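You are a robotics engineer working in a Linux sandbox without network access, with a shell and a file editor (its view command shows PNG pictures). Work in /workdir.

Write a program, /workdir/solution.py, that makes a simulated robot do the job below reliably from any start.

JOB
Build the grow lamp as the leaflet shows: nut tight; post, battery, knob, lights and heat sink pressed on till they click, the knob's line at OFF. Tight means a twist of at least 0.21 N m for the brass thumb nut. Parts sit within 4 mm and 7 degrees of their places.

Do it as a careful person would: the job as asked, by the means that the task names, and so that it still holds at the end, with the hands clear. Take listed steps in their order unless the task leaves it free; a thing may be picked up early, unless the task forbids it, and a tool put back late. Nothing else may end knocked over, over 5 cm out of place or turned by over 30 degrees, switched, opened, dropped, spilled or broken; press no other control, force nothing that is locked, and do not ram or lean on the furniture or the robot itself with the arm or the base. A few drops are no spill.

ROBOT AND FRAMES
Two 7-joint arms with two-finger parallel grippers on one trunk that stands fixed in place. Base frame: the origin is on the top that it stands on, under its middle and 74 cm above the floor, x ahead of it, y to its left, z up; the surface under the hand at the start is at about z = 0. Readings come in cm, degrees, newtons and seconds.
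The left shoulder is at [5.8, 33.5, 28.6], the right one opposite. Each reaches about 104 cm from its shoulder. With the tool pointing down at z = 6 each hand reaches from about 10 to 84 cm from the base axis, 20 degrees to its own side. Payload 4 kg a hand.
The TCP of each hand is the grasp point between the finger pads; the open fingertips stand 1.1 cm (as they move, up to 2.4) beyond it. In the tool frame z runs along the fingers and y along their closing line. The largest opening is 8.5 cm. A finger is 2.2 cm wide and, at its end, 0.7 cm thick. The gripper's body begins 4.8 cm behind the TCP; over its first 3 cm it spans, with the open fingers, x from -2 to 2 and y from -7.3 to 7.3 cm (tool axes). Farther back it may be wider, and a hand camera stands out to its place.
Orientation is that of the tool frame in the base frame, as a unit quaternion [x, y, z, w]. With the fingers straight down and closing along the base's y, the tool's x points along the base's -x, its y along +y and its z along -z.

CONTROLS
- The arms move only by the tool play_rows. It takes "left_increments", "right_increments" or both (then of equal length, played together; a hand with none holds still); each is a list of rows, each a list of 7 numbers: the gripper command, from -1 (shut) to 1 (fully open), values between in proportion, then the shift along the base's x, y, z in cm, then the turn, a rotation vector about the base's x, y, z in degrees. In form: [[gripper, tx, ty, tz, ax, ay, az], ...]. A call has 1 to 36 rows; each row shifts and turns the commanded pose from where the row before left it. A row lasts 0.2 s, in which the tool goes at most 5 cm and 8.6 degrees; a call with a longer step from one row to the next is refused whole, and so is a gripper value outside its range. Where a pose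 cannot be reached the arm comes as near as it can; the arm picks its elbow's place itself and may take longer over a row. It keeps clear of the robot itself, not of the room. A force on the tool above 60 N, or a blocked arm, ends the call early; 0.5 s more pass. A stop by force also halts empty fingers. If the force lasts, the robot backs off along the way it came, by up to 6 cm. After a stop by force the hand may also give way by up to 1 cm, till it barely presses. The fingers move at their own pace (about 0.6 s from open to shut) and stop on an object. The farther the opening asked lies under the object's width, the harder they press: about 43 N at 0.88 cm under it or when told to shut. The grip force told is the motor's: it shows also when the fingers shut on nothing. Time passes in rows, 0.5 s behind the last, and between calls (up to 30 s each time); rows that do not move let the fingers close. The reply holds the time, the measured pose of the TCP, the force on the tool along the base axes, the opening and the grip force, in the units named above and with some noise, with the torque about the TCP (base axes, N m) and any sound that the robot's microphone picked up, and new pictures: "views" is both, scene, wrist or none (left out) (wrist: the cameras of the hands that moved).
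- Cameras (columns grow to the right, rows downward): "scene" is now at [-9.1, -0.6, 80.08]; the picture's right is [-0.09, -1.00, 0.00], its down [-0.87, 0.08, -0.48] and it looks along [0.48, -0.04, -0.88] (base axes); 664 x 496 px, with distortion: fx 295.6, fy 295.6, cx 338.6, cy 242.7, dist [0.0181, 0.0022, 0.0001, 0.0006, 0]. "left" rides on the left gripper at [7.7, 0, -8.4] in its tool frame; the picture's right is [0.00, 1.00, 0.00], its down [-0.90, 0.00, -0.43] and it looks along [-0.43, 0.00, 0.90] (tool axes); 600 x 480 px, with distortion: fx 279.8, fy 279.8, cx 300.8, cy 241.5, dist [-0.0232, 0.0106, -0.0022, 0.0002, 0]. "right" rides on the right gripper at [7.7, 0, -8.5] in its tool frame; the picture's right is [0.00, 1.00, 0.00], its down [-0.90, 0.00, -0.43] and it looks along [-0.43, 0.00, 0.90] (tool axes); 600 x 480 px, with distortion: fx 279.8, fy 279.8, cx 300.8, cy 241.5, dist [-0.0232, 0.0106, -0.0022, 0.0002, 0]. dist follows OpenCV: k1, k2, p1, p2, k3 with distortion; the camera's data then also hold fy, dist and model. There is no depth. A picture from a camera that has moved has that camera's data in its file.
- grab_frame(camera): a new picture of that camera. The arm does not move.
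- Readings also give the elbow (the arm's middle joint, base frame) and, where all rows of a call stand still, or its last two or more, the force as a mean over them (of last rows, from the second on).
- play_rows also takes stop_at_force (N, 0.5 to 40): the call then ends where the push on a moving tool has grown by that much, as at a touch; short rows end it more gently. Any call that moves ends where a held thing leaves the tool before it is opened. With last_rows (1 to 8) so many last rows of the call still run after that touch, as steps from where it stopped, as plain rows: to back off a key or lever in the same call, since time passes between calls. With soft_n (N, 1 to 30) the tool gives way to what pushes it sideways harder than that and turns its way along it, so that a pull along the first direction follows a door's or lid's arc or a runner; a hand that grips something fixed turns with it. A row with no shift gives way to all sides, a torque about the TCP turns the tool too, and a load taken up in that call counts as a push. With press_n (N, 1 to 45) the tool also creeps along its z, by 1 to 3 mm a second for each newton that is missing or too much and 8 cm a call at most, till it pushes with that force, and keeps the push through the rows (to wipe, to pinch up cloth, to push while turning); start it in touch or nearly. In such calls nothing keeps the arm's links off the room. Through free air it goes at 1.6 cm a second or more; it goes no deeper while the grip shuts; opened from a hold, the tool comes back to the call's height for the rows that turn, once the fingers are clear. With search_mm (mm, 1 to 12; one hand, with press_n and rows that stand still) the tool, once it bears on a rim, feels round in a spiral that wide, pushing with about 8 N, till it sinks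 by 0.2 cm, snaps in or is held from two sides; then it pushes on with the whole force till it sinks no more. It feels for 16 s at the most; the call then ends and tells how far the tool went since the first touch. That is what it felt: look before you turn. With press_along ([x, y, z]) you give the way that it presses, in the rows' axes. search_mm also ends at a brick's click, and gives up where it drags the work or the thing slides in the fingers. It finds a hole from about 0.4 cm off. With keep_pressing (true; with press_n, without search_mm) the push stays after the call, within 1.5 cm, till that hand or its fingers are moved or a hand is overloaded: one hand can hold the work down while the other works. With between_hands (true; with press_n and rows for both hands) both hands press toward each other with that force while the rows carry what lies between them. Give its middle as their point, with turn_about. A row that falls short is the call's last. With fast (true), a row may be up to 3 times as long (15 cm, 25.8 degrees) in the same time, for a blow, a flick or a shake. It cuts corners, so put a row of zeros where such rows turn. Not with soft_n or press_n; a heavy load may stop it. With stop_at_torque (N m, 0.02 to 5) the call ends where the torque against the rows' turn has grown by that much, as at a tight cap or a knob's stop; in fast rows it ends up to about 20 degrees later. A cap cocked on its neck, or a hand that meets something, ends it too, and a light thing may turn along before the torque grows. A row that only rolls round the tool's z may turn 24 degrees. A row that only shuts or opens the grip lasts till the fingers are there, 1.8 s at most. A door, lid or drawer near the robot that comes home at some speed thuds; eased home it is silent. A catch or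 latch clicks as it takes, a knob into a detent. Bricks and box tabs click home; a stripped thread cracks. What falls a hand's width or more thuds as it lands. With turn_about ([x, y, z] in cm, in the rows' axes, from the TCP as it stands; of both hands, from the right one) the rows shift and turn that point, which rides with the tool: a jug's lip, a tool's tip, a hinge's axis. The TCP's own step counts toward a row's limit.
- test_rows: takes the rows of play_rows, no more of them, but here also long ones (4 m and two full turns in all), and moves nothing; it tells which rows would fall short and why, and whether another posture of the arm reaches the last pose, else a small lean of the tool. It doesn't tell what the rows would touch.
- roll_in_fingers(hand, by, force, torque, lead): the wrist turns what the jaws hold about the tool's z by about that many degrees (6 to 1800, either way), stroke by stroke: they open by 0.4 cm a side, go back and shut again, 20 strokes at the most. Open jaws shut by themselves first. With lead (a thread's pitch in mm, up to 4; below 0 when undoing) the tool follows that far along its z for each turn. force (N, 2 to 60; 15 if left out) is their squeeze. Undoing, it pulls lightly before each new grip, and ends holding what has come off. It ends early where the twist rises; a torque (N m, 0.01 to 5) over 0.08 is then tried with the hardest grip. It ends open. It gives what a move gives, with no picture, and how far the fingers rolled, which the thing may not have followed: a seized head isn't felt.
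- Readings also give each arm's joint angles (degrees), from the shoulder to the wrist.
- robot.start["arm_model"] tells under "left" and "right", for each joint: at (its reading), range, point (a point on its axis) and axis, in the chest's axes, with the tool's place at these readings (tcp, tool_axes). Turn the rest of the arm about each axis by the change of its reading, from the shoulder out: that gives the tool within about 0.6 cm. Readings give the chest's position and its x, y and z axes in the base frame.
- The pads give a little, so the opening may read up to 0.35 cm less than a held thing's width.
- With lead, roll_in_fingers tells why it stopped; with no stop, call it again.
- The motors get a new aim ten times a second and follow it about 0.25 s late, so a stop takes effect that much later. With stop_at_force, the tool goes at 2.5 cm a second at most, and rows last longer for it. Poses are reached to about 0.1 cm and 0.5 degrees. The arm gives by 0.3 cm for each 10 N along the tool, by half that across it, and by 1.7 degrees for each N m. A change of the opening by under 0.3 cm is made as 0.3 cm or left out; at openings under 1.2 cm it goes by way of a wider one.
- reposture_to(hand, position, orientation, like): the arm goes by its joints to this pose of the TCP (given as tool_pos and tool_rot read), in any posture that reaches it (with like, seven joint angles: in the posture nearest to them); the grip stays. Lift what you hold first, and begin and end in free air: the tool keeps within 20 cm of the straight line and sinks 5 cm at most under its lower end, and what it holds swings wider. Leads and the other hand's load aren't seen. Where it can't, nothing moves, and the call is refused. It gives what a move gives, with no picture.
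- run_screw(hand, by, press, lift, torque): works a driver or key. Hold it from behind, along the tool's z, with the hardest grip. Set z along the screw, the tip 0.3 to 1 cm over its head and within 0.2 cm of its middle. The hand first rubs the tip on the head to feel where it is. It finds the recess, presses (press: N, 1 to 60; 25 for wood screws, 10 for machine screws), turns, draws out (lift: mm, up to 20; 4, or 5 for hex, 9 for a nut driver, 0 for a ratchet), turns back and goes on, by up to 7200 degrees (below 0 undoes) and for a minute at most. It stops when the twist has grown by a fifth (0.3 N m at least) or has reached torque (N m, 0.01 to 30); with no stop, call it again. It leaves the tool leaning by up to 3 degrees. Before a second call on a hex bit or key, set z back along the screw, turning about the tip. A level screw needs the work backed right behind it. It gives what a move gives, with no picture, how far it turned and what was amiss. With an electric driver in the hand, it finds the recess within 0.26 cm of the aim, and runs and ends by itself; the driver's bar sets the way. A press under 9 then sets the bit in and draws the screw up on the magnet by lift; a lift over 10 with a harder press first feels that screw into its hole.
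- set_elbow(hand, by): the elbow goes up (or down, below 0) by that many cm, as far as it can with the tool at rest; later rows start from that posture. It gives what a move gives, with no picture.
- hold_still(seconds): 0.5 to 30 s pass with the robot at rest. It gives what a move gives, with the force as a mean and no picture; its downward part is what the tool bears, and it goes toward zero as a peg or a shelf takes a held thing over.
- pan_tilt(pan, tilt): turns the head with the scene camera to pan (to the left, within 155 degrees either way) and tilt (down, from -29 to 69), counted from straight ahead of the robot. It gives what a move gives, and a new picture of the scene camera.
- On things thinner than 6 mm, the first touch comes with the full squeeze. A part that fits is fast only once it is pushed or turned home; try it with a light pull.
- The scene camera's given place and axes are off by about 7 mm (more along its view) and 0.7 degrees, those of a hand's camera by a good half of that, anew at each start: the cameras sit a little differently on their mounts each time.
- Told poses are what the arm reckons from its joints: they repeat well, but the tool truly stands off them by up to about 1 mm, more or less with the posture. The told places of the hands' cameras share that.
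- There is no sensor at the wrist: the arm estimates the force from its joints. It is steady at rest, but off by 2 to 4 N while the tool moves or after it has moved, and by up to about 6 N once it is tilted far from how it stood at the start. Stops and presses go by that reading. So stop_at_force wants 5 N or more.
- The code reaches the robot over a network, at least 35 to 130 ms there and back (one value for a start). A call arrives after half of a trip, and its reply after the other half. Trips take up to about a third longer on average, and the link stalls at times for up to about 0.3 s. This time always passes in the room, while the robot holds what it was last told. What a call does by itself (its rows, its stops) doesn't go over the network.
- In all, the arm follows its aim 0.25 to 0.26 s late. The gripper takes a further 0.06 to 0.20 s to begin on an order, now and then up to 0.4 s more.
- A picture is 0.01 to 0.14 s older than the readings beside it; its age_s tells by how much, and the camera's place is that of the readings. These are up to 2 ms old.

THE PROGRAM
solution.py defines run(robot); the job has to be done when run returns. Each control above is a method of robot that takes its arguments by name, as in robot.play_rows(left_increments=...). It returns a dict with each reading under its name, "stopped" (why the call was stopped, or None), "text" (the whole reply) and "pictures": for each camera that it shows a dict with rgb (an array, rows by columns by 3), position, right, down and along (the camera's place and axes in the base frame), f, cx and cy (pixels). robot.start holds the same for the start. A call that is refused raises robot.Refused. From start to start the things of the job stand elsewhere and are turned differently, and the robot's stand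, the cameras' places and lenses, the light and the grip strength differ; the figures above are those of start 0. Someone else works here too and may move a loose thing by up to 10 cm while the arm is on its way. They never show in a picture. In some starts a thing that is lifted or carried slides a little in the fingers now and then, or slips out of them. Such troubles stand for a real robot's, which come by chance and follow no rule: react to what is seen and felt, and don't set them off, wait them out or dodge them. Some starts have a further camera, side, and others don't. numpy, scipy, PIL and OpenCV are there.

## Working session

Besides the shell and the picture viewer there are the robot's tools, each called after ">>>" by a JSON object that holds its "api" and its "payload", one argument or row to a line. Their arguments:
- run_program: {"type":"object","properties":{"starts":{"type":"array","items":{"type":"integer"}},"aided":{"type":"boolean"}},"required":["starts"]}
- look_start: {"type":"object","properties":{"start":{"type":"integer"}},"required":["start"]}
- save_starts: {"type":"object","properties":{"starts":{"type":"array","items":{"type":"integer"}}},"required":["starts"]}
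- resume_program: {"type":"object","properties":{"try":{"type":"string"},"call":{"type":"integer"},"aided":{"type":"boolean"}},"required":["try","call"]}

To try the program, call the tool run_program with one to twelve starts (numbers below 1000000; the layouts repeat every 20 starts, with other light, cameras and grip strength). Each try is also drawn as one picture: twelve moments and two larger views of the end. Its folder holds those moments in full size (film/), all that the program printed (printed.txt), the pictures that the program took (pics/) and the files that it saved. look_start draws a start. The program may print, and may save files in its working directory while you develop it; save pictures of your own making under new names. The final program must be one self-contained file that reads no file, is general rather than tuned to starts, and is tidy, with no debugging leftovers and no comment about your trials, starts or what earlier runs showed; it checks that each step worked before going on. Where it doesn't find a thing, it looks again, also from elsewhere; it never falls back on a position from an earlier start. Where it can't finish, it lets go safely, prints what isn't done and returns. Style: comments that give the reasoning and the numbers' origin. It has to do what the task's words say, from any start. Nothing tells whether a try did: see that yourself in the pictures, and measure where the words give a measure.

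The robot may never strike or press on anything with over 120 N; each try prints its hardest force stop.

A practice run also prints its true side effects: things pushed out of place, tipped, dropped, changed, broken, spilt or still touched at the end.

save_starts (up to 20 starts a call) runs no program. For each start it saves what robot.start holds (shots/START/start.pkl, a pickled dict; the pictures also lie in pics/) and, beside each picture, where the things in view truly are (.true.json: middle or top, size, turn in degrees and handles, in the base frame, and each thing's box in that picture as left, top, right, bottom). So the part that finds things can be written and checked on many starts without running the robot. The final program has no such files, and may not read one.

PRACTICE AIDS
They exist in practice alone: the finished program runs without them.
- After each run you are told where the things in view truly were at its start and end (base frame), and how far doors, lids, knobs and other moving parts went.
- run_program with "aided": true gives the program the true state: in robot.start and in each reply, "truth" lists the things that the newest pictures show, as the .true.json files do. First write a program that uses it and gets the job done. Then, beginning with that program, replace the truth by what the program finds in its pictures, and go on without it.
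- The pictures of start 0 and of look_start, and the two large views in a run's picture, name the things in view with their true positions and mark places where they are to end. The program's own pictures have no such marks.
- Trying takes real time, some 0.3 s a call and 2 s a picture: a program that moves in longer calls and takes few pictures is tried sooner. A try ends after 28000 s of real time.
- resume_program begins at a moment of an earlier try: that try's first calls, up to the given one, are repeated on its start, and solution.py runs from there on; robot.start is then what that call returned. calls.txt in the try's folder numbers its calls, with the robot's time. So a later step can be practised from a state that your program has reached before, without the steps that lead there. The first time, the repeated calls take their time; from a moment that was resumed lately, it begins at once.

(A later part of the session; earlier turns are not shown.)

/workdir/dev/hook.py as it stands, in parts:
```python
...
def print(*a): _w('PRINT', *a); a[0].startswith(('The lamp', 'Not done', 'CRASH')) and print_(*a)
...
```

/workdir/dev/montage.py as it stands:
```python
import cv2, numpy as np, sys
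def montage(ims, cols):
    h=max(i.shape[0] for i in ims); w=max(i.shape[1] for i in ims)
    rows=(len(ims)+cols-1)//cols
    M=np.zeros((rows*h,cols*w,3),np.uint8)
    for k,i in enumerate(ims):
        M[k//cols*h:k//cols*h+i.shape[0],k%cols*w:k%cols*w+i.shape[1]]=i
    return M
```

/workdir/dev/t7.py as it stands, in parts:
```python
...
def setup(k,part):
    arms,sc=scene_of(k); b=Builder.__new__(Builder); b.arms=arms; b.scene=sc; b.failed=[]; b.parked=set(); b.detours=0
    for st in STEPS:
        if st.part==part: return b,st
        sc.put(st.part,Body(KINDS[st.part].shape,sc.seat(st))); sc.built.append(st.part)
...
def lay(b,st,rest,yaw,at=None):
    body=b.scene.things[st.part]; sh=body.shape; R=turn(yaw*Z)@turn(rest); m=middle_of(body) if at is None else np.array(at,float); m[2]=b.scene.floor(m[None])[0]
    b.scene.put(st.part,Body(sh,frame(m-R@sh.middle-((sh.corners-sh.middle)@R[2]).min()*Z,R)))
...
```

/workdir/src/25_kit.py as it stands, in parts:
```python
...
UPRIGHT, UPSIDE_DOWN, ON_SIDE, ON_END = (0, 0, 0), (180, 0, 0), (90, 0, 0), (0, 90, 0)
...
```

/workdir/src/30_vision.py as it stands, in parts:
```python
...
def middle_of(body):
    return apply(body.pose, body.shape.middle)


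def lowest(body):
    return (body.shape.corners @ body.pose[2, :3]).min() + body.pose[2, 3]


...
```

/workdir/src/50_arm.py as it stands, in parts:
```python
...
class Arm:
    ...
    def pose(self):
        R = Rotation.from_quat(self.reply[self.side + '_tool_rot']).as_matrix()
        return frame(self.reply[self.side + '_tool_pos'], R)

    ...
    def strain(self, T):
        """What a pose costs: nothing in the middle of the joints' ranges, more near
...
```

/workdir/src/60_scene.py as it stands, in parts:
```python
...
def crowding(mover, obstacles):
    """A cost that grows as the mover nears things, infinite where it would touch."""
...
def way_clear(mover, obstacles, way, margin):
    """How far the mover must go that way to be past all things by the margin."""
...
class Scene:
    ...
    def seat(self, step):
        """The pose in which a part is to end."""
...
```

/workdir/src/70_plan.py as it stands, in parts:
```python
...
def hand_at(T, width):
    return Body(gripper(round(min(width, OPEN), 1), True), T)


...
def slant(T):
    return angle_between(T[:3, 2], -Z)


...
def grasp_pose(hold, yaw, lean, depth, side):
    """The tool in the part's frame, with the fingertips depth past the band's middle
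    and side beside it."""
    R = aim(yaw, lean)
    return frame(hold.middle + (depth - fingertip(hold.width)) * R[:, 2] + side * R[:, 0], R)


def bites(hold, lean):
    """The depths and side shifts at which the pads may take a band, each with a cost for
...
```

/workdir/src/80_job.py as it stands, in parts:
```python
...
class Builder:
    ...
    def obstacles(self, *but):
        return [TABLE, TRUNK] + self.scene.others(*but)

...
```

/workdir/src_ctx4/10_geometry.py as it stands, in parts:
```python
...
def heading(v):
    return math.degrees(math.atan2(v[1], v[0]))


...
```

```bash
cd /workdir; sed -n 1,300p src/80_job.py
```

```text
# ---------------------------------------------------------------- the job

SURE = 0.42         # true fits score 0.5 to 0.9, chance fits mostly under 0.35
# How far a thing may be from where it was last seen (three shifts, three turns):
STANDING = [0.3, 0.3, 0.03, 0.15, 0.15, 2]          # squarely on its support,
LEANING = [0.3, 0.3, 0.3, 3, 3, 3]                  # on or against something else,
HELD = [0.08, 0.06, 0.02, 0.15, 0.3, 1]             # fast in the fingers (tool axes)
MIDDLE = np.array([32.0, -4.0, 0.0])        # of the table's part between the arms
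TRAY_OF = {name: 'grey tray' if name in ('head', 'heat sink') or 'light' in name else 'yellow tray' for name in KINDS}


class Builder:
    """Works with one arm at a time while the other waits at the table's side."""

    def __init__(self, robot):
        self.robot, self.scene = robot, Scene()
        self.arms = [Arm(robot, 'right'), Arm(robot, 'left')]
        self.parked = set()
        self.grips, self.failed = [], []        # tried in this try at a step, and in earlier ones
        self.clicks_before, self.pokes, self.detours = 0, 0, 0      # of the step in hand

    # ---- moving

    def obstacles(self, *but):
        return [TABLE, TRUNK] + self.scene.others(*but)

    def park(self, arm):
        if arm not in self.parked:
            self.route(arm, arm.rest)
            self.parked.add(arm)

    def travel(self, arm, T):
        for other in self.arms:
            if other is not arm:
                self.park(other)
        self.parked.discard(arm)
        self.route(arm, T)

    def route(self, arm, T):
        for attempt in range(3):
            if attempt or abs(arm.joints[2]) > 50 and arm.order[2, 3] > OVERHEAD - 1:
                # The elbow has wandered, and a joint may be at its end: mend that high up.
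                arm.move([shifted(arm.order, max(OVERHEAD + 3 - arm.order[2, 3], 0) * Z)])
                self.feel(arm)
                arm.repose()
            walls = [TRUNK] + [hand_at(other.order, OPEN) for other in self.arms if other is not arm]
            if arm.move(plan_route(arm, T, self.scene.others() + [TABLE], walls), 3.0 if arm.held else 4.5):
                return self.feel(arm)
            arm.move(arm.trail[:-4:-1])
            self.feel(arm)
        raise Setback('the arm did not get there')

    def feel(self, arm):
        """Checks that what the hand holds is still between its fingers."""
        if arm.held and arm.width < arm.held_width - 0.5:
            raise Setback('it slipped out of the fingers')

    # ---- seeing

    def note_blockers(self, views):
        """Tells the views which known things may hide others."""
        for view in views:
            view.blockers = self.scene.others() + ([view.arm.held] if view.arm.held else [])

    def look_at(self, arm, target, twists):
        views = []
        for twist in twists:
            cost, T = plan_view(arm, target, twist)
            if cost < np.inf:
                self.travel(arm, T)
                views.append(arm.look())
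        return views

    def sweep(self, arm, turned=0):
        """Views of the middle of the table from all round, then of the arm's own side."""
        views = self.look_at(arm, MIDDLE, np.array([-125, -45, 45, 125]) + turned)
        for x, y, twist in ((31, 24, 50), (28, 33, 0), (31, 45, -40)):
            views += self.look_at(arm, np.array([x, -y * arm.sign, 0.0]), [twist + turned])
        return views

    def find(self, name, views, centre, reach, rests=None):
        """Searches the views for a thing, and notes it if it is there."""
        self.note_blockers(views)
        found = search(KINDS[name], views, self.scene.ground(name, centre, reach), rests)
        if found and found[0].score > SURE:
            self.scene.put(name, found[0])
            return True
        return False

    def survey(self):
        """Calibrates both cameras on the foot, and finds everything on the table."""
        for turned in (0, 20, -20):
            views = [view for arm in self.arms for view in self.sweep(arm, turned)]
            found = search(KINDS['foot'], views[:4] + views[-7:-3], self.scene.ground('foot', MIDDLE, 26))
            if found and all(calibrate(arm, found[0], [v for v in views if v.arm is arm]) > 0.5 for arm in self.arms):
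                self.scene.put('foot', appraise(found[0], views, [0.5, 0.5, 0.02, 0.02, 0.02, 2]))
                break
        else:
            raise Setback('the foot is nowhere to be seen')
        self.find('yellow tray', views, (32, 27), 20)
        self.find('grey tray', views, (32, -33), 20)
        if not self.find('leaflet', views, (52, -4), 20):
            # Unseen, it is taken to stand as near as the trays leave room for.
            self.scene.put('leaflet', Body(KINDS['leaflet'].shape, frame((46, -4, 0), turn(-90 * Z))))
        # Large parts first, so that no piece of one is taken for a small part, and the
        # knob before the white light, from which only its line tells it.
        for step in sorted(STEPS, key=lambda step: -round(KINDS[step.part].shape.radius)):
            tray = self.scene.things.get(TRAY_OF[step.part])
            if tray and step.part in STANDS and self.find(
                    step.part, views, apply(tray.pose, (*STANDS[step.part], 0)), 1.5, [UPRIGHT]):
                continue
            if not (tray and self.find(step.part, views, middle_of(tray), 24)):
                self.find(step.part, views, MIDDLE, 65)
        for arm in self.arms[::-1]:
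            self.calibrate_near(arm, [view for view in views if view.arm is arm])

    def calibrate_near(self, arm, views):
        """From one height a shift of the camera looks much like a turn of it: two views
        of the foot from as near as the work will be tell them apart."""
        foot, near = self.scene.things['foot'], []
        for twists in ((-90, -60, -120, -30), (90, 120, 60, 30))[::1 if arm.twist(arm.order) < 0 else -1]:
            poses = (plan_view(arm, foot.pose[:3, 3], twist, height)[1] for height in (9, 13) for twist in twists)
            T = next((T for T in poses if pose_cost(arm, T, (OPEN,), self.obstacles()) < 2), None)
            if T is not None:
                self.travel(arm, T)
                near.append(arm.look())
        if near and self.follow('foot', near):
            calibrate(arm, foot, views + near)

    def look_round(self, centre, arm=None):
        """Three views of a place from above."""
        arm = arm or min(self.arms, key=lambda arm: plan_view(arm, centre, 0)[0] + 0.5 * (arm in self.parked))
        return self.look_at(arm, centre, (-90, 0, 90) if arm.twist(arm.order) < 0 else (90, 0, -90))

    def locate(self, name, arm=None):
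        """Finds a thing that isn't where it was: near by first, then all over the table."""
        last = self.scene.things.get(name)
        if last:
            centre = middle_of(last) * [1, 1, 0]
            if self.find(name, self.look_round(centre, arm), centre, 22):
                return
        for turned in (10, -20):
            views = [view for arm in ([arm] if arm else self.arms) for view in self.sweep(arm, turned)]
            if self.find(name, views, MIDDLE, 65):
                return
        raise Setback(f'the {name} is nowhere to be seen')

    def follow(self, name, views):
        """Fits a thing anew from where it was.  Gives whether it is there still."""
        self.note_blockers(views)
        last, fixed = self.scene.rested(name), name == 'foot' or name in self.scene.built
        body = refit(last, views, (STANDING,) if fixed else (STANDING, LEANING))
        if name == 'nut':
            body = max(body, appraise(flipped(last), views, STANDING), key=lambda body: body.score)
        if body.score > SURE:
            self.scene.put(name, body)
        return body.score > SURE

    def follow_held(self, arm, views):
        """Measures how the part lies in the fingers.  One camera tells its depth and tilt
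        less well than the table did on which it stood, so these stand unless it has slid:
        that is downward, and only a long part also swings."""
        self.feel(arm)
        self.note_blockers(views)
        held, down = arm.held, -views[-1].tool[2, :3] * [1, 0, 1]
        long = held.shape.radius > 5
        slid = [0.1 + 0.3 * abs(down[0]), 0.06, 0.1 + 0.3 * abs(down[2]), 0.3, 3 if long else 0.5, 2]
        best = refit(held, views, (HELD, slid))
        if best.score < max(SURE, 0.7 * held.score):
            pivot = frame(Z * (fingertip(arm.width) - 0.5))
            for drop, tilt in itertools.product((0, 0.5, 1.0, 1.5), (0, -7, 7, -15, 15, -25, 25) if long else (0,)):
                T = shifted(pivot @ frame(R=turn(tilt * Y)) @ inverse(pivot) @ held.pose, drop * down)
                other = appraise(Body(held.shape, T, True), views, slid)
                if other.score > 1.15 * best.score + 0.04:
                    best = other
        if best.score > 0.3:
            arm.held = best

    def follow_carrier(self, step, views):
        """Fits what is to carry a part.  The post's heading is better told by the foot's."""
        if step.on == 'post':
            self.follow('foot', views)
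        return self.follow(step.on, views)

    # ---- taking and leaving

    def resting_poses(self, name, rests):
        """Poses in which a part may be left, for each free place, nearest first: one with room
        all round, in easy reach."""
        part = self.scene.things[name]
        shape = part.shape
        room = Shape().prism(O, np.ptp(shape.corners[:, :2], axis=0).max() / 2 + 4, 0.15, 30, edges='')
        turns = [turn(yaw * Z) @ turn(rest) for rest in rests for yaw in range(0, 360, 20)]
        given = []
        for p in sorted(self.scene.ground(name, MIDDLE, 42)(3.0), key=lambda p: np.linalg.norm(p - middle_of(part))):
            if (16 < p[0] < 46 and p[2] < DECK and all(np.linalg.norm(p - other) > 8 for other in given)
                    and any(arm.leeway(frame(p + 3 * Z, DOWN)) > 4 for arm in self.arms)
                    and crowding(Body(room, frame(p)), self.obstacles(name)) < np.inf):
                given.append(p)
                yield [frame(p - (R @ shape.middle) * [1, 1, 0] - lowest(Body(shape, frame(R=R))) * Z, R) for R in turns]

    def choose(self, step):
        """A plan to seat the part, or to leave it somewhere from where that is easier;
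        and whether it is the first of these."""
        part, obstacles = self.scene.things[step.part], self.obstacles(step.part)
        plan = None
        if part.pose[2, 2] > 0.7 or step.part != 'knob':        # a lying knob doesn't show its line
            goals = [shifted(self.scene.seat(step), step.proud * Z) @ spin for spin in step.spins]
            leans = (0,) if step.part == 'nut' else LEANS       # the wrist must spin the nut about its axis
            plan = plan_move(self.arms, step, part, goals, obstacles, self.failed, leans)
        upright = part.pose[2, 2] > 0.7
        if plan and (plan.cost < 6.5 or upright and self.detours or step.part == 'post'):
            return plan, True           # the post would hardly stand on the table
        # One grip turns a part by a quarter, so an overturned one is first stood on its
        # edge, in a way that leaves its top side open to the next grip.
        overturned = part.pose[2, 2] < -0.5
        rests = (ON_END, np.negative(ON_END)) if overturned else (UPRIGHT,)
        for goals in itertools.islice(self.resting_poses(step.part, rests), 10):
            if overturned:
                goals = [goal for goal in goals if open_to_grip(self.arms, step.holds[0], goal, obstacles)]
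            detour = goals and plan_move(self.arms, step, part, goals, obstacles, self.failed)
            if detour and not (plan and plan.cost + 2 < detour.cost):
                return detour, False
        if plan:
            return plan, True
        raise Setback('no grip reaches it')

    def grip(self, name, plan):
        """Shuts the fingers on the part.  Gives False if it wasn't where it had been planned for."""
        arm, things = plan.arm, self.scene.things
        planned = things[name].pose
        arm.opening = min(plan.opening, OPEN)
        self.grips.append((arm, planned @ plan.grasp))
        self.travel(arm, backed(planned @ plan.grasp, STANDOFF))
        views = [arm.look()]
        if not self.follow(name, views):
            self.locate(name)
            return False
        seen = things[name].pose
        if not STEP_OF[name].period:        # a round part may be taken at any heading
            seen = frame(seen[:3, 3], turn_onto(planned[:3, 2], seen[:3, 2]) @ planned[:3, :3])
        if apart(planned @ plan.grasp, seen @ plan.grasp, 0.7, 12):
            return False
        T = seen @ plan.grasp
        if not arm.move([backed(T, STANDOFF), T], 1.0, stop_at_force=10):
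            arm.move([backed(arm.order, 0.2)])
        views.append(arm.look())
        there = self.follow(name, views[1:]) and self.follow(name, views)
        held = inverse(views[1].tool) @ things[name].pose
        aim_error = apply(held, plan.hold.middle) - apply(inverse(plan.grasp), plan.hold.middle)
        if not there or np.abs(aim_error).max() > 0.45:
            arm.move([backed(arm.order, STANDOFF)], 2.0)
            raise Setback('it is not between the fingers')
        if np.abs(aim_error[:2]).max() > 0.08:
            aim_error[2] = 0
            arm.move([shifted(arm.order, arm.order[:3, :3] @ aim_error)])
            held = shifted(held, -aim_error)
        arm.fingers(0)
        if not -0.4 < arm.width - plan.hold.width < 0.25:
            self.let_go(arm, plan.opening)
            raise Setback('the fingers missed it')
        held = shifted(held, -apply(held, plan.hold.middle)[1] * Y)
        arm.held, arm.held_width = squared(Body(things.pop(name).shape, held, True), Y), arm.width
        return True

    def let_go(self, arm, opening):
        arm.fingers(opening)
        arm.held = None
        # The first row takes back what a press has left of its push.
        arm.move([arm.pose, backed(arm.pose, 1.0), backed(arm.pose, STANDOFF)], 2.5)

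    def set_down(self, arm, name, goal):
        """Leaves the held part at the goal."""
        self.travel(arm, shifted(goal @ inverse(arm.held.pose), 2 * Z))
        self.follow_held(arm, [arm.look()])
        T = goal @ inverse(arm.held.pose)
        arm.move([shifted(T, 1.5 * Z), shifted(T, 0.3 * Z)], 1.0, stop_at_force=12)
        self.touch_down(arm, 6)
        self.scene.put(name, Body(arm.held.shape, frame((arm.pose @ arm.held.pose)[:3, 3], goal[:3, :3])))
        self.let_go(arm, arm.width + 1.6)

    def put_away(self, arm, name):
        """Leaves the held part at a free place, upright if the grip allows it."""
        self.scene.things[name] = Body(arm.held.shape, arm.pose @ arm.held.pose)
        places = list(itertools.islice(self.resting_poses(name, KINDS[name].rests + (ON_END,)), 3))
        del self.scene.things[name]
        for goals in places:
            cost, k = min((pose_cost(arm, goal @ inverse(arm.held.pose), (arm.width, arm.width + 1.6), self.obstacles())
                           + 3 * (1 - goal[2, 2]), k) for k, goal in enumerate(goals))
            if cost < np.inf:
                return self.set_down(arm, name, goals[k])
        raise Setback('there is no place to leave it')

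    # ---- fitting a part

    def tool_for(self, arm, step, near):
        """The tool's pose that brings the held part into its seat, closest to the given one."""
        goal, held = self.scene.seat(step), near @ arm.held.pose
```

```bash
cd /workdir; sed -n 300,530p src/80_job.py; cat dev/hook.py; cat dev/t7.py; cat dev/ed.py
```

```text
        goal, held = self.scene.seat(step), near @ arm.held.pose
        if step.period:
            goal = min((goal @ spin for spin in step.spins), key=lambda T: np.linalg.norm(offset(held, T)[3:]))
        else:
            goal = frame(goal[:3, 3], turn_onto(held[:3, 2], Z) @ held[:3, :3])
        return goal @ inverse(arm.held.pose)

    def line_up(self, arm, step, T):
        """Brings the held part over its seat, by pictures that show both.  The first is
        taken from the side, as the part may hide the seat from above."""
        hover, views = (step.entry + 0.9) * Z, []
        for _ in range(7):
            T = self.tool_for(arm, step, T)
            if not views:
                asides = [shifted(T, hover + Z + side * T[:3, 1]) for side in (3.5, -3.5, 0)]
                self.travel(arm, min(asides, key=lambda P: arm.strain(P) + 3 * (P is asides[2])
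                                     + way_clear(hand_at(P, arm.width), self.obstacles(), Z, 1)))
            else:
                arm.move([shifted(T, hover + 0.5 * Z)] * (len(views) == 1) + [shifted(T, hover)], 1.5)
            views.append(arm.look())
            self.follow_held(arm, views[-2:])
            if not self.follow_carrier(step, views):
                self.locate('foot', arm)
                views = []
                continue
            T = self.tool_for(arm, step, T)
            if len(views) > 1 and not apart(views[-1].tool @ arm.held.pose, shifted(T, hover) @ arm.held.pose,
                                            0.05 + 0.05 * len(views), 1.5):
                return T
        raise Setback(f'it does not come over its seat on the {step.on}')

    def bear_down(self, arm, force):
        """Presses down till the tool sinks no more."""
        for _ in range(4):
            z = arm.pose[2, 3]
            arm.press(force)
            if z - arm.pose[2, 3] < 0.25 or arm.reply['stopped']:
                break
        self.feel(arm)

    def touch_down(self, arm, force):
        """The same from free air, where a slanting tool may feel up to 6 N already."""
        self.bear_down(arm, force + np.clip(arm.upward_force - 1, 0, 5))

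    def insert(self, arm, step, T):
        """Lowers the part into its seat with a light push."""
        for _ in range(2):
            T = self.line_up(arm, step, T)
            arm.move([shifted(T, (step.entry + 0.15) * Z)], 1.0, stop_at_force=15)
            self.touch_down(arm, 8)
            if arm.pose[2, 3] - T[2, 3] > step.lodged and not self.clicked():
                arm.press(12, search_mm=3)
                arm.yield_to_sides()
                self.bear_down(arm, 10)
            height = arm.pose[2, 3] - T[2, 3]
            if height < step.lodged or self.clicked():
                if height > step.proud + 0.25 and not step.clicks:
                    self.bear_down(arm, 16)
                return
            arm.move([arm.pose, shifted(arm.pose, (step.entry + 1) * Z)], 1.0)
        raise Setback('it does not go in')

    def clicked(self):
        return sum(arm.clicks for arm in self.arms) > self.clicks_before

    def press_home(self, arm, forces):
        for force in forces:
            if not self.clicked():
                arm.press(force)

    def poke(self, name):
        """Presses a part home with the shut fingertips, which can't slide on it as a grip does."""
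        body = self.scene.things[name]
        top = apply(body.pose, (0, 0, body.shape.corners[:, 2].max()))
        arm, T = plan_poke(sorted(self.arms, key=lambda arm: arm in self.parked), top + 0.2 * Z, self.obstacles(name))
        self.pokes += 1
        if arm is None:
            raise Setback('no finger reaches it')
        arm.opening = 0
        self.travel(arm, shifted(T, 2.5 * Z))
        arm.move([shifted(T, 0.4 * Z)], 1.0, stop_at_force=12)
        self.touch_down(arm, 10)
        self.press_home(arm, (22, 32, 40, 45))
        if not self.clicked():
            arm.shove(0.25)     # the force is read up to 4 N high, and a tight fit takes 45: add some 8 N
        arm.move([arm.pose, shifted(arm.pose, STANDOFF * Z)], 3.0)

    def tighten(self, arm):
        """Spins the nut down its 1.25 mm thread, six turns in all.  Asks for 0.35 N m, well
        over the 0.21 that count as tight, and well under the 0.6 at which the pads slip."""
        arm.held = None
        for torque in (0.35,) * 4 + (0.27,):
            z = arm.pose[2, 3]
            stopped = arm.take(self.robot.roll_in_fingers(
                hand=arm.side, by=1080, force=15, torque=torque, lead=1.25))['stopped']
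            if stopped or arm.pose[2, 3] > z + 0.1:
                break
        arm.order, arm.opening = arm.pose, arm.width
        return 'twist' in (stopped or '')

    def release(self, arm, step):
        """Lets go of a part in its seat, and makes it fast if the grip can.  Gives whether it is."""
        name, width = step.part, arm.held_width
        if step.clicks and slant(arm.pose) < 25:
            # Above some 30 N a part slides in the fingers; on the post they bear on its collar.
            self.press_home(arm, (18, 28, 38, 45) if width < 1.5 else (18, 28))
        self.feel(arm)
        self.scene.put(name, Body(arm.held.shape, self.tool_for(arm, step, arm.pose) @ arm.held.pose))
        fast = self.tighten(arm) if name == 'nut' else self.clicked() or not step.clicks
        self.let_go(arm, width + 1.3)
        return fast

    def inspect(self, step):
        """Checks in pictures that a part sits in its seat; if it isn't there, finds it."""
        arm = next(arm for arm in self.arms if arm not in self.parked)
        views = [arm.look()]
        for again in (False, True):
            if again:
                views = self.look_round(self.scene.seat(step)[:3, 3], arm)
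            if not self.follow_carrier(step, views) and again:
                self.locate('foot', arm)
            seen = self.follow(step.part, views)
            if seen and self.scene.seated(step.part, 0.35):
                return
        if not seen:
            self.locate(step.part)
        raise Setback('it does not sit in its seat')

    def turn_in_seat(self, step):
        """Takes a part again without lifting it, to tighten the nut or to set the knob."""
        part = self.scene.things[step.part]
        goals = [self.scene.seat(step) @ spin for spin in step.spins]
        plan = plan_move(self.arms, step, part, goals, self.obstacles(step.part), self.failed, (0,))
        if not plan:
            raise Setback('no grip reaches it')
        if not self.grip(step.part, plan):
            return False
        if step.period:
            arm = plan.arm
            arm.move([frame(arm.order[:3, 3], self.tool_for(arm, step, arm.order)[:3, :3])], stop_at_torque=0.5)
        return self.release(plan.arm, step)

    def mount(self, step):
        """One try at a step.  Gives True when the part is in its seat and fast."""
        name = step.part
        if name not in self.scene.things:
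            self.locate(name)
        in_seat = self.scene.seated(name, step.lodged)
        if not in_seat or not (name == 'nut' or self.clicked() or step.clicks and self.pokes < 2):
            self.clicks_before, self.pokes = sum(arm.clicks for arm in self.arms), 0
            plan, direct = self.choose(step)
            if not self.grip(name, plan):
                return False
            arm = plan.arm
            arm.move([shifted(arm.order, 1.0 * Z)], 1.0)
            self.follow_held(arm, [arm.look()])
            if not direct:
                self.set_down(arm, name, plan.goal)
                self.detours += 1
                return False
            self.insert(arm, step, plan.goal @ plan.grasp)
            fast = self.release(arm, step)
        elif name == 'nut' or name == 'knob' and self.clicked():
            fast = self.turn_in_seat(step)
        else:
            fast = False
        if step.clicks and not self.clicked():
            self.poke(name)
        self.inspect(step)
        if not (fast or self.clicked()):
            raise Setback('it is not fast')
        if name == 'knob' and abs(self.scene.misfit(name)[3]) > 4.5:
            raise Setback('its line is not at OFF')
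        return True

    def recover(self, name):
        """After a setback: nothing in the hands, and the part's place known."""
        for arm in self.arms:
            if arm.held and arm.width > arm.held_width - 0.5:
                self.put_away(arm, name)
            elif arm.held:
                self.scene.put(name, Body(arm.held.shape, arm.pose @ arm.held.pose))
                arm.held = None
                arm.move([arm.pose, shifted(arm.pose, 3 * Z)])
                arm.opening = OPEN
                self.locate(name)

    def build(self):
        self.survey()
        for step in STEPS:
            self.failed, self.pokes, self.detours = [], 0, 0
            self.clicks_before = sum(arm.clicks for arm in self.arms)
            for _ in range(12):
                self.grips = []
                try:
                    self.recover(step.part)
                    if self.mount(step):
                        break
                except (Setback, self.robot.Refused) as setback:
                    print(f'{step.part}: {setback}')
                    self.failed += self.grips
            else:
                raise Setback(f'the {step.part} would not go on')
            self.scene.built.append(step.part)

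    def finish(self):
        """Leaves both hands empty and clear of the work."""
        for arm in sorted(self.arms, key=lambda arm: not arm.held):
            try:
                if arm.held:
                    self.recover(next(step.part for step in STEPS if step.part not in self.scene.built))
                self.park(arm)
            except (Setback, self.robot.Refused) as trouble:
                print(f'The {arm.side} arm is not parked: {trouble}.')


def run(robot):
    builder = Builder(robot)
    try:
        builder.build()
    except (Setback, robot.Refused) as trouble:
        print(f'Stopped: {trouble}.')
    builder.finish()
    missing = [step.part for step in STEPS if step.part not in builder.scene.built]
    print('Not done: ' + ', '.join(missing) if missing else 'The lamp is built.')


# ==== development hook (not part of the final program)
import pickle as _pk, time as _tm, traceback as _tb
np.set_printoptions(precision=2, suppress=True, linewidth=220)
_REPLAY = False; _F = [None]; _LOG = []; _NAME = {id(k.shape): n for n, k in KINDS.items()}; _ST = {'t': 0, 'truth': {}, 'n': 0, 'stamp': {}}
_TN = {'foot':'lamp foot','saucer':'clay saucer','head':'white lamp head','spacer':'black spacer','battery':'green battery','knob':'timer knob','post':'square lamp post','nut':'brass thumb nut','red light':'red plug-in light','blue light':'blue plug-in light','white light':'white plug-in light','heat sink':'black heat sink','leaflet':'grow lamp leaflet','yellow tray':'yellow lamp tray','grey tray':'grey lamp tray'}
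def _w(*a):
    if _F[0]: print_(f"[{_ST['n']} {_ST['t']:.0f}]", *a, file=_F[0], flush=True)
def _tr(n):
    t = _ST['truth'].get(_TN[n])
    return f"T{t['centre']} y{t['yaw']:.0f} t{t['tilt']}" + ('' if _ST['stamp'][_TN[n]] == _ST['n'] else '(old)') if t else ''
def _bd(b, T=None):
    T = b.pose if T is None else T
    return f"{apply(T, b.shape.middle)} y{heading(T[:3,0]):.1f} t{angle_between(T[:3,2], Z):.1f} s{b.score:.2f}"
import fcntl as _fc, weakref as _wr, resource as _rs, ctypes as _ct
_LK = []; _VS = _wr.WeakSet()
def _lock(views):
    _VS.update(views)
    while not _LK and len(views) > 5 and not _REPLAY:
        for i in (0, 1):
            f = open(f'/tmp/devlock{i}', 'w')
            try: _fc.flock(f, _fc.LOCK_EX | _fc.LOCK_NB); _LK.append(f); return
            except OSError: f.close()
        import select; select.select([], [], [], 1.0)
def _unlock():
    if _LK:
        for v in _VS:
            for a in ('soft', 'slopes', 'level', 'open_pixels'): v.__dict__.pop(a, None)
        _ct.CDLL('libc.so.6').malloc_trim(0); _LK.pop().close()
_search = search
def search(kind, views, *a): _lock(views); return _search(kind, views, *a)
class _Proxy:
    def __init__(s, r): s.r = r; s.start = r.start; s.Refused = r.Refused; _LOG.append(('start', {}, s.pack(r.start)))
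    def pack(s, rep):
        rep = dict(rep); rep['pictures'] = {k: {**p, 'rgb': None} for k, p in (rep.get('pictures') or {}).items()}
        return rep
    def __getattr__(s, m):
        def f(**k):
            if _ST['n'] > 430: raise RuntimeError('too long')
            _unlock(); rep = getattr(s.r, m)(**k); _ST['n'] += 1; _ST['t'] = rep.get('time_s', 0)
            if not _REPLAY: _LOG.append((m, k, s.pack(rep)))
            for t in rep.get('truth') or []: _ST['truth'][t['name']] = t; _ST['stamp'][t['name']] = _ST['n']
            x = [l for l in rep['text'].split('\n') if not l.startswith(('stops so far', 'left_', 'right_', 'chest', 'head pan', 'time_s', 'left joints', 'right joints'))]
            side = k.get('hand') or ('left' if 'left_increments' in k else 'right')
            o = {a: b for a, b in k.items() if a in ('press_n', 'search_mm', 'torque')}
            if x or o or m != 'play_rows': _w('   ', m[:4], side[0], o, ' | '.join(x)[:260], rep[side + '_tool_pos'], 'F', rep[side + '_contact_force'], 'w', rep[side + '_width'])
            return rep
        return f
def _wrap(owner, name, after):
    get = (lambda: globals()[name]) if owner is None else (lambda: getattr(owner, name)); f = get()
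    def g(*a, **k):
        try: r = f(*a, **k)
        except Setback as e:
            if not hasattr(e, 'told'): e.told = 1; _w('!! SETBACK in', name, e)
            raise
        after(r, *a, **k); return r
    globals().__setitem__(name, g) if owner is None else setattr(owner, name, g)
_wrap(None, 'search', lambda r, kind, views, *a: _w('search', _NAME[id(kind.shape)], len(views), ' | '.join(_bd(b) for b in r[:2]), _tr(_NAME[id(kind.shape)])))
_wrap(None, 'calibrate', lambda r, arm, *a: _w('calib', arm.side, f'{r:.2f}', offset(np.eye(4), arm.correction)))
_last = [None]; _REC = []
def _rec(kind, name, body, view, **k):
    t = _ST['truth'].get(_TN[name]); fresh = t and _ST['stamp'][_TN[name]] == _ST['n']
    _REC.append(dict(kind=kind, name=name, n=_ST['n'], side=view.arm.side, pose=view.place(body), middle=apply(view.place(body), body.shape.middle), score=body.score, tool=view.tool, corr=view.arm.correction.copy(), mount=view.arm.told_mount.copy(), truth=t if fresh else None, **k))
_wrap(None, 'appraise', lambda r, *a: _last.__setitem__(0, r))
_wrap(None, 'refit', lambda r, *a: _last.__setitem__(0, r))
_wrap(Builder, 'inspect', lambda r, s, st: _w('  misfit', np.array(s.scene.misfit(st.part))))
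_wrap(Builder, 'follow', lambda r, s, name, views: (r and _last.__setitem__(0, s.scene.things[name])) or _rec('follow', name, _last[0], views[-1], ok=r, views=len(views)) or _w('  follow', name, len(views), 'ok' if r else 'FAIL', _bd(_last[0]), _tr(name)))
_wrap(Builder, 'follow_held', lambda r, s, arm, v: _rec('held', _NAME[id(arm.held.shape)], arm.held, v[-1]) or _w('  held', _bd(arm.held, v[-1].place(arm.held)), 'tool', apply(arm.held.pose, arm.held.shape.middle), _tr(_NAME[id(arm.held.shape)])))
_wrap(Builder, 'choose', lambda r, s, st: _w('== PLAN', st.part, r[0].arm.side, 'direct' if r[1] else 'DETOUR', f'cost {r[0].cost:.1f} slant {slant(s.scene.things[st.part].pose@r[0].grasp):.0f} open {r[0].opening:.1f}'))
_wrap(Builder, 'line_up', lambda r, s, arm, st, T: _w('  lined', r[:3, 3]))
_wrap(Builder, 'mount', lambda r, s, st: _w('DONE' if r else 'again', st.part, _tr(st.part), f'cpu {_tm.process_time():.0f} mb {_rs.getrusage(0).ru_maxrss >> 10}'))
_wrap(Arm, 'move', lambda r, arm, path, *a, **k: r or _w('  MOVE ENDED', path[-1][:3, 3], arm.pose[:3, 3], arm.joints))
for _n in ('grip', 'insert', 'poke', 'route', 'locate', 'inspect', 'set_down', 'put_away', 'survey'): _wrap(Builder, _n, lambda *a, **k: None)
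_run = run
print_ = print
def print(*a): _w('PRINT', *a); a[0].startswith(('The lamp', 'Not done', 'CRASH')) and print_(*a)
def run(robot):
    _F[0] = open('log.txt', 'w')
    try: _run(_Proxy(robot))
    except Exception: _w(_tb.format_exc()); print('CRASH', _tb.format_exc()[-120:])
    finally:
        if not _REPLAY: _pk.dump(_LOG, open('log.pkl', 'wb')); _pk.dump(_REC, open('rec.pkl', 'wb'))
"""detour planning on true scenes: t7.py layout part [rest]"""
from t5 import *
def setup(k,part):
    arms,sc=scene_of(k); b=Builder.__new__(Builder); b.arms=arms; b.scene=sc; b.failed=[]; b.parked=set(); b.detours=0
    for st in STEPS:
        if st.part==part: return b,st
        sc.put(st.part,Body(KINDS[st.part].shape,sc.seat(st))); sc.built.append(st.part)
def chain(b,st):
    out=[]
    for i in range(4):
        t=time.time()
        try: p,direct=b.choose(st)
        except Setback as e: out.append(str(e)); break
        body=b.scene.things[st.part]; tip=apply(p.grasp,(0,0,fingertip(p.hold.width)))-p.hold.middle
        out.append(f"{p.arm.side[0]} sl{slant(body.pose@p.grasp):.0f}>{slant(p.goal@p.grasp):.0f} c{p.cost:.1f} d{tip@p.grasp[:3,2]:.2f} s{tip@p.grasp[:3,0]:.1f} to{apply(p.goal,body.shape.middle).round(0)} {time.time()-t:.0f}s")
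        if direct: break
        b.scene.put(st.part,Body(body.shape,p.goal))
    return ' | '.join(out)
def lay(b,st,rest,yaw,at=None):
    body=b.scene.things[st.part]; sh=body.shape; R=turn(yaw*Z)@turn(rest); m=middle_of(body) if at is None else np.array(at,float); m[2]=b.scene.floor(m[None])[0]
    b.scene.put(st.part,Body(sh,frame(m-R@sh.middle-((sh.corners-sh.middle)@R[2]).min()*Z,R)))
if __name__=='__main__':
    for k,part,ax in ((4,'red light',[-0.07,1,0]),(15,'white light',[.35,-.94,0])):
        b,st=setup(k,part); lay(b,st,ON_SIDE,heading(ax)+90); print(k,part,b.scene.things[part].pose[:3,2],chain(b,st),flush=True)
    for k,part,rest,yaw,at in ((4,'nut',UPSIDE_DOWN,0,None),(0,'nut',UPSIDE_DOWN,0,None),(5,'nut',ON_SIDE,30,None),(1,'knob',UPSIDE_DOWN,0,None),(2,'knob',ON_SIDE,70,None),(3,'blue light',UPSIDE_DOWN,0,(22,-15,0)),(6,'heat sink',UPSIDE_DOWN,80,None),(7,'head',UPSIDE_DOWN,90,None),(8,'post',(88,0,0),90,(30,12,0)),(9,'spacer',ON_SIDE,10,(20,10,0)),(10,'battery',ON_SIDE,40,None)):
        b,st=setup(k,part); lay(b,st,rest,yaw,at); print(k,part,rest,chain(b,st),flush=True)
def sub(f,a,b,n=1):
    f='/workdir/'+f; s=open(f).read(); assert s.count(a)>=1,(f,a); open(f,'w').write(s.replace(a,b,n))
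def between(f,a,b,new):
    f='/workdir/'+f; s=open(f).read(); i=s.index(a); j=s.index(b,i+1) if b else len(s); open(f,'w').write(s[:i]+new+s[j:])
```

```bash
cd /workdir/dev; cat t5.py; cat lib.py; ls ../runs/015_start4 ../runs/015_start4/pics | head -40
```

```text
from lib import *
import time
class Rb: pass
def scene_of(k):
    r=pickle.load(open(f'shots/{k}/start.pkl','rb')); L=pickle.load(open(sorted(glob.glob(f'/workdir/runs/01[12]_start{k}/log.pkl'))[-1],'rb')); truth={}
    for x in L: truth.update({t['name']:t for t in x['truth']})
    rb=Rb(); rb.start=L[0]; arms=[Arm(rb,s) for s in ('right','left')]; sc=Scene()
    for n in NAMES:
        T=true_pose(n,truth); t=truth[NAMES[n]]
        if t['tilt']>45: R=turn(t['yaw']*Z)@turn(ON_SIDE); T=frame(np.array(t['centre'])-R@KINDS[n].shape.middle,R)
        sc.put(n,Body(KINDS[n].shape,T))
    return arms,sc
if __name__=='__main__':
  for k in map(int,sys.argv[1:]):
    arms,sc=scene_of(k); out=[]; t0=time.time()
    for st in STEPS:
        t=time.time(); seat=sc.seat(st); b=sc.things[st.part]
        p=plan_move(arms,st,b,[shifted(seat,st.proud*Z)@s for s in st.spins],sc.others(st.part)+[TABLE,TRUNK],(),(0,) if st.part=='nut' else LEANS)
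        out.append(f"{st.part[:4]}:{p.arm.side[0]}{slant(b.pose@p.grasp):.0f}/{apply(p.grasp,(0,0,fingertip(p.hold.width)))[2]-p.hold.low:.1f}{'n'*(p.opening<p.hold.width+1)}/{p.cost:.1f}" if p else st.part+':NONE')
        sc.put(st.part,Body(b.shape,seat)); sc.built.append(st.part)
    print(k,*out,f'{time.time()-t0:.0f}s',flush=True)
import sys, glob, pickle, os
sys.path.insert(0,'/workdir/dev')
from montage import montage
for _f in sorted(glob.glob('/workdir/src/*.py')): exec(compile(open(_f).read(),_f,'exec'))
np.set_printoptions(precision=2,suppress=True,linewidth=160)
class FakeArm0:
    def __init__(s,side,x=np.zeros(6)):
        s.side=side
        a=np.radians(25.45)
        s.told_mount=frame([7.638,-0.027,-8.542],turn([-.03,0,.06])@np.c_[[0,1,0],[-np.cos(a),0,-np.sin(a)],[-np.sin(a),0,np.cos(a)]])
        s.mount=s.told_mount@frame(x[:3],turn(x[3:]))
def overlay(view,bodies,scale=3,box=None,gam=1.,pad=15):
    pts=[]
    for b in bodies:
        i=view.shown(b)
        if not len(i): continue
        T=inverse(view.camera)@view.place(b); Q=apply(T,b.shape.edges[0][i]); pts.append(view.pixels(Q))
    pts=np.vstack(pts) if pts else np.array([[0,0],[599,479.]])
    if box is None: box=np.r_[np.maximum(pts.min(0)-pad,0),np.minimum(pts.max(0)+pad,[600,480])].astype(int)
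    im=(255*(view.lens["rgb"][box[1]:box[3],box[0]:box[2],::-1]/255)**gam).astype(np.uint8)
    if scale>20: scale=scale/max(im.shape[:2])
    im=cv2.resize(im,None,fx=scale,fy=scale,interpolation=cv2.INTER_CUBIC)
    for p in (pts-box[:2]+.5)*scale-.5: cv2.circle(im,tuple((p*8).round().astype(int)),8,(255,0,255),-1,cv2.LINE_AA,3)
    return im[::-1,::-1].copy()
def dimfit(build,p0,poses,viewsets,sig,reaches=(3,2,2,1.5,1.2,1.2,1,1),free=None,in_hand=False,psig=.1):
    """fit dimensions (dict) and poses (one per view set)"""
    p=dict(p0); names=free or list(p); poses=list(poses); start=list(poses)
    for reach in reaches:
        sh=build(**p); dP=[]
        for n in names:
            s2=build(**{**p,n:p[n]+1e-6}); dP.append((s2.edges[0]-sh.edges[0])/1e-6 if len(s2.edges[0])==len(sh.edges[0]) else (sh.edges[0]-build(**{**p,n:p[n]-1e-6}).edges[0])/1e-6)
        m=len(names); N=m+6*len(poses); pr=np.r_[np.full(m,1/psig**2),np.tile(1/np.maximum(sig,1e-4)**2,len(poses))]
        H=np.diag(pr); b=-pr*np.r_[[p[n]-p0[n] for n in names],np.concatenate([np.r_[a[:3,3]-s[:3,3],turn_of(a[:3,:3]@s[:3,:3].T)] for a,s in zip(poses,start)])]
        for k,views in enumerate(viewsets):
            body=Body(sh,poses[k],in_hand)
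            for v in views:
                i=v.shown(body)
                if not len(i): continue
                g,Q,r=v.pull(body,i,reach); R=(inverse(v.camera)@v.place(body))[:3,:3]
                J=np.zeros((len(r),N)); J[:,m+6*k:m+6*k+6]=pose_rows(v,body,g,Q)
                for j,d in enumerate(dP): J[:,j]=(g*(d[i]@R.T)).sum(1)
                H+=J.T@J; b+=J.T@r
        x=np.linalg.solve(H,b)
        for j,n in enumerate(names): p[n]+=x[j]
        poses=[nudged(T,x[m+6*k:m+6*k+6]) for k,T in enumerate(poses)]
    sd=np.sqrt(np.diag(np.linalg.inv(H)))
    print(' '.join(f'{n}={p[n]:.3f}({sd[j]*1000:.0f})' for j,n in enumerate(names)))
    sh=build(**p); bodies=[Body(sh,T,in_hand) for T in poses]
    for b,vs in zip(bodies,viewsets): print('  pose',b.pose[:3,3],turn_of(b.pose[:3,:3]),'score %.2f'%agreement(b,vs,[v.shown(b) for v in vs]))
    return p,bodies

class FakeArm(FakeArm0):
    def __init__(s,side,x=np.zeros(6)):
        FakeArm0.__init__(s,side); s.correction=frame(x[:3],turn(x[3:])); s.__dict__.pop('mount',None)
FakeArm0.__init__=(lambda f:lambda s,side:(setattr(s,'side',side),setattr(s,'told_mount',frame([7.638,-0.027,-8.542],turn([-.03,0,.06])@np.c_[[0,1,0],[-np.cos(np.radians(25.45)),0,-np.sin(np.radians(25.45))],[-np.sin(np.radians(25.45)),0,np.cos(np.radians(25.45))]])))and None)(None)
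FakeArm.mount=property(lambda s:s.told_mount@s.correction)
def survey_log(k):
    L=pickle.load(open(sorted(glob.glob(f'/workdir/runs/01[12]_start{k}/log.pkl'))[-1],'rb'))
    arms={s:FakeArm(s) for s in ('right','left')}
    views=[View(arms['right' if i<7 else 'left'],r) for i,r in enumerate(L[1:])]
    for s,a in arms.items():
        Ms=[inverse(frame(r[s+'_tool_pos'],Rotation.from_quat(r[s+'_tool_rot']).as_matrix()))@told_camera(r['pictures'][s]) for r in L if s in r['pictures']]
        a.told_mount=nudged(Ms[0],np.mean([offset(Ms[0],M) for M in Ms],0))
    truth={}
    for r in L: truth.update({t['name']:t for t in r['truth']})
    return L,arms,views,truth
NAMES={'foot':'lamp foot','saucer':'clay saucer','head':'white lamp head','spacer':'black spacer','battery':'green battery','knob':'timer knob','post':'square lamp post','nut':'brass thumb nut','red light':'red plug-in light','blue light':'blue plug-in light','white light':'white plug-in light','heat sink':'black heat sink','leaflet':'grow lamp leaflet','yellow tray':'yellow lamp tray','grey tray':'grey lamp tray'}
def true_pose(name,truth):
    t=truth[NAMES[name]]; R=turn(t['yaw']*Z); p=np.r_[t['centre'][:2],t['foot_top_z'][0]]
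    if name=='head': p=p-7.425*R[:,0]
    if name=='leaflet': p=p-9.65*R[:,1]
    return frame(p,R)
import json
def pic_view(run,i,width,corr):
    """the i-th picture after the start's of a run, without log.pkl"""
    fs=[f for f in sorted(glob.glob(f'/workdir/runs/{run}/pics/*.png')) if '/000_' not in f]; f=fs[i]; side='left' if 'left' in f else 'right'
    p=json.load(open(f[:-3]+'json')); p['rgb']=cv2.imread(f)[...,::-1].copy()
    return View(FakeArm(side,np.array(corr,float)),{'pictures':{side:p},side+'_width':width})
class Run:
    """a logged dev run: view(n) for call n, truth(n)"""
    def __init__(s,name):
        s.d=f'/workdir/runs/{name}'; s.L=pickle.load(open(s.d+'/log.pkl','rb')); s.R=pickle.load(open(s.d+'/rec.pkl','rb'))
        fs=[f for f in sorted(glob.glob(s.d+'/pics/*.png')) if '/000_' not in f]
        ns=[n for n,(m,k,r) in enumerate(s.L) if n and r.get('pictures')]
        s.files=dict(zip(ns,fs)); s.arms={}
        for side in ('right','left'):
            a=FakeArm(side); rs=[r for r in s.R if r['side']==side]
            if rs: a.correction=rs[-1]['corr']; a.told_mount=rs[-1]['mount']
            s.arms[side]=a
    def view(s,n):
        r=s.L[n][2]; side=next(iter(r['pictures'])); p=dict(r['pictures'][side]); p['rgb']=cv2.imread(s.files[n])[...,::-1].copy()
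        return View(s.arms[side],{**r,'pictures':{side:p}})
    def truth(s,n):
        t={}
        for m,k,r in s.L[:n+1]: t.update({x['name']:x for x in r.get('truth') or []})
        return t
    def rec(s,n,kind=None): return [r for r in s.R if r['n']==n and kind in (None,r['kind'])]
../runs/015_start4:
calls.txt
film
film.png
log.pkl
log.txt
pics
printed.txt
rec.pkl
solution.py

../runs/015_start4/pics:
000_left.json
000_left.png
000_right.json
000_right.png
000_scene.json
000_scene.png
000_side.json
000_side.png
008_right.json
008_right.png
011_right.json
011_right.png
013_right.json
013_right.png
016_right.json
016_right.png
019_right.json
019_right.png
021_right.json
021_right.png
024_right.json
024_right.png
029_left.json
029_left.png
031_left.json
031_left.png
034_left.json
034_left.png
```

View /workdir/runs/015_start4/film.png

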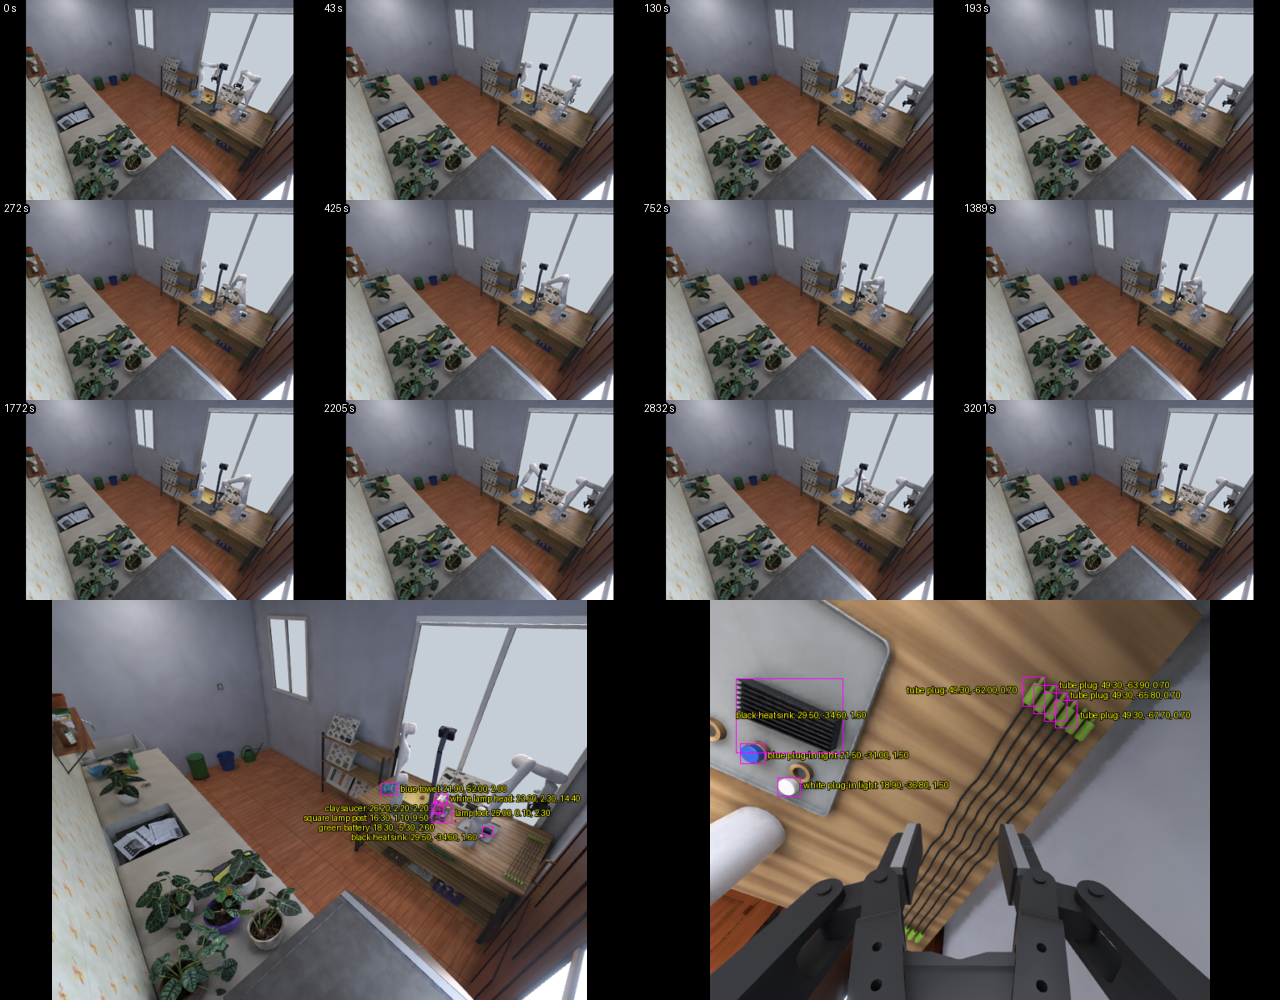

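```bash
cd /workdir/dev; cat > t8.py <<'E'
from t7 import *
b,st=setup(4,'red light'); lay(b,st,ON_SIDE,heading([-0.07,1,0])+90)
part=b.scene.things['red light']; obs=b.obstacles('red light')
print('part',middle_of(part),part.pose[:3,2],'foot',b.scene.things['foot'].pose[:3,3],heading(b.scene.things['foot'].pose[:3,0]),'seat',b.scene.seat(st)[:3,3])
names={id(v):k for k,v in b.scene.things.items()}
hold=st.holds[0]
for lean in (30,45,60,75,90,-30,-45,-60,-75,-90):
    for depth,side,cost in sorted(bites(hold,lean),key=lambda x:x[2])[:3]:
        g=grasp_pose(hold,0,lean,depth,side)
        T=min((part.pose@s@g for s in st.spins),key=slant)
        why=[names.get(id(o),'table/trunk') for o in obs if crowding(hand_at(T,hold.width+.9),[o])==np.inf or way_clear(hand_at(T,hold.width+.9),[o],-T[:3,2],0)>0]
        print(lean,f'd{depth:.2f} s{side} c{cost:.2f} slant {slant(T):.0f} low {lowest(hand_at(T,hold.width)):.2f}',[round(a.strain(T),1) for a in b.arms],why)
E
python t8.py
```

```text
Traceback (most recent call last):
  File "/workdir/dev/t8.py", line 2, in <module>
    b,st=setup(4,'red light'); lay(b,st,ON_SIDE,heading([-0.07,1,0])+90)
         ~~~~~^^^^^^^^^^^^^^^
  File "/workdir/dev/t7.py", line 4, in setup
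    arms,sc=scene_of(k); b=Builder.__new__(Builder); b.arms=arms; b.scene=sc; b.failed=[]; b.parked=set(); b.detours=0
            ~~~~~~~~^^^
  File "/workdir/dev/t5.py", line 5, in scene_of
    r=pickle.load(open(f'shots/{k}/start.pkl','rb')); L=pickle.load(open(sorted(glob.glob(f'/workdir/runs/01[12]_start{k}/log.pkl'))[-1],'rb')); truth={}
                  ~~~~^^^^^^^^^^^^^^^^^^^^^^^^^^^^^
FileNotFoundError: [Errno 2] No such file or directory: 'shots/4/start.pkl'
```

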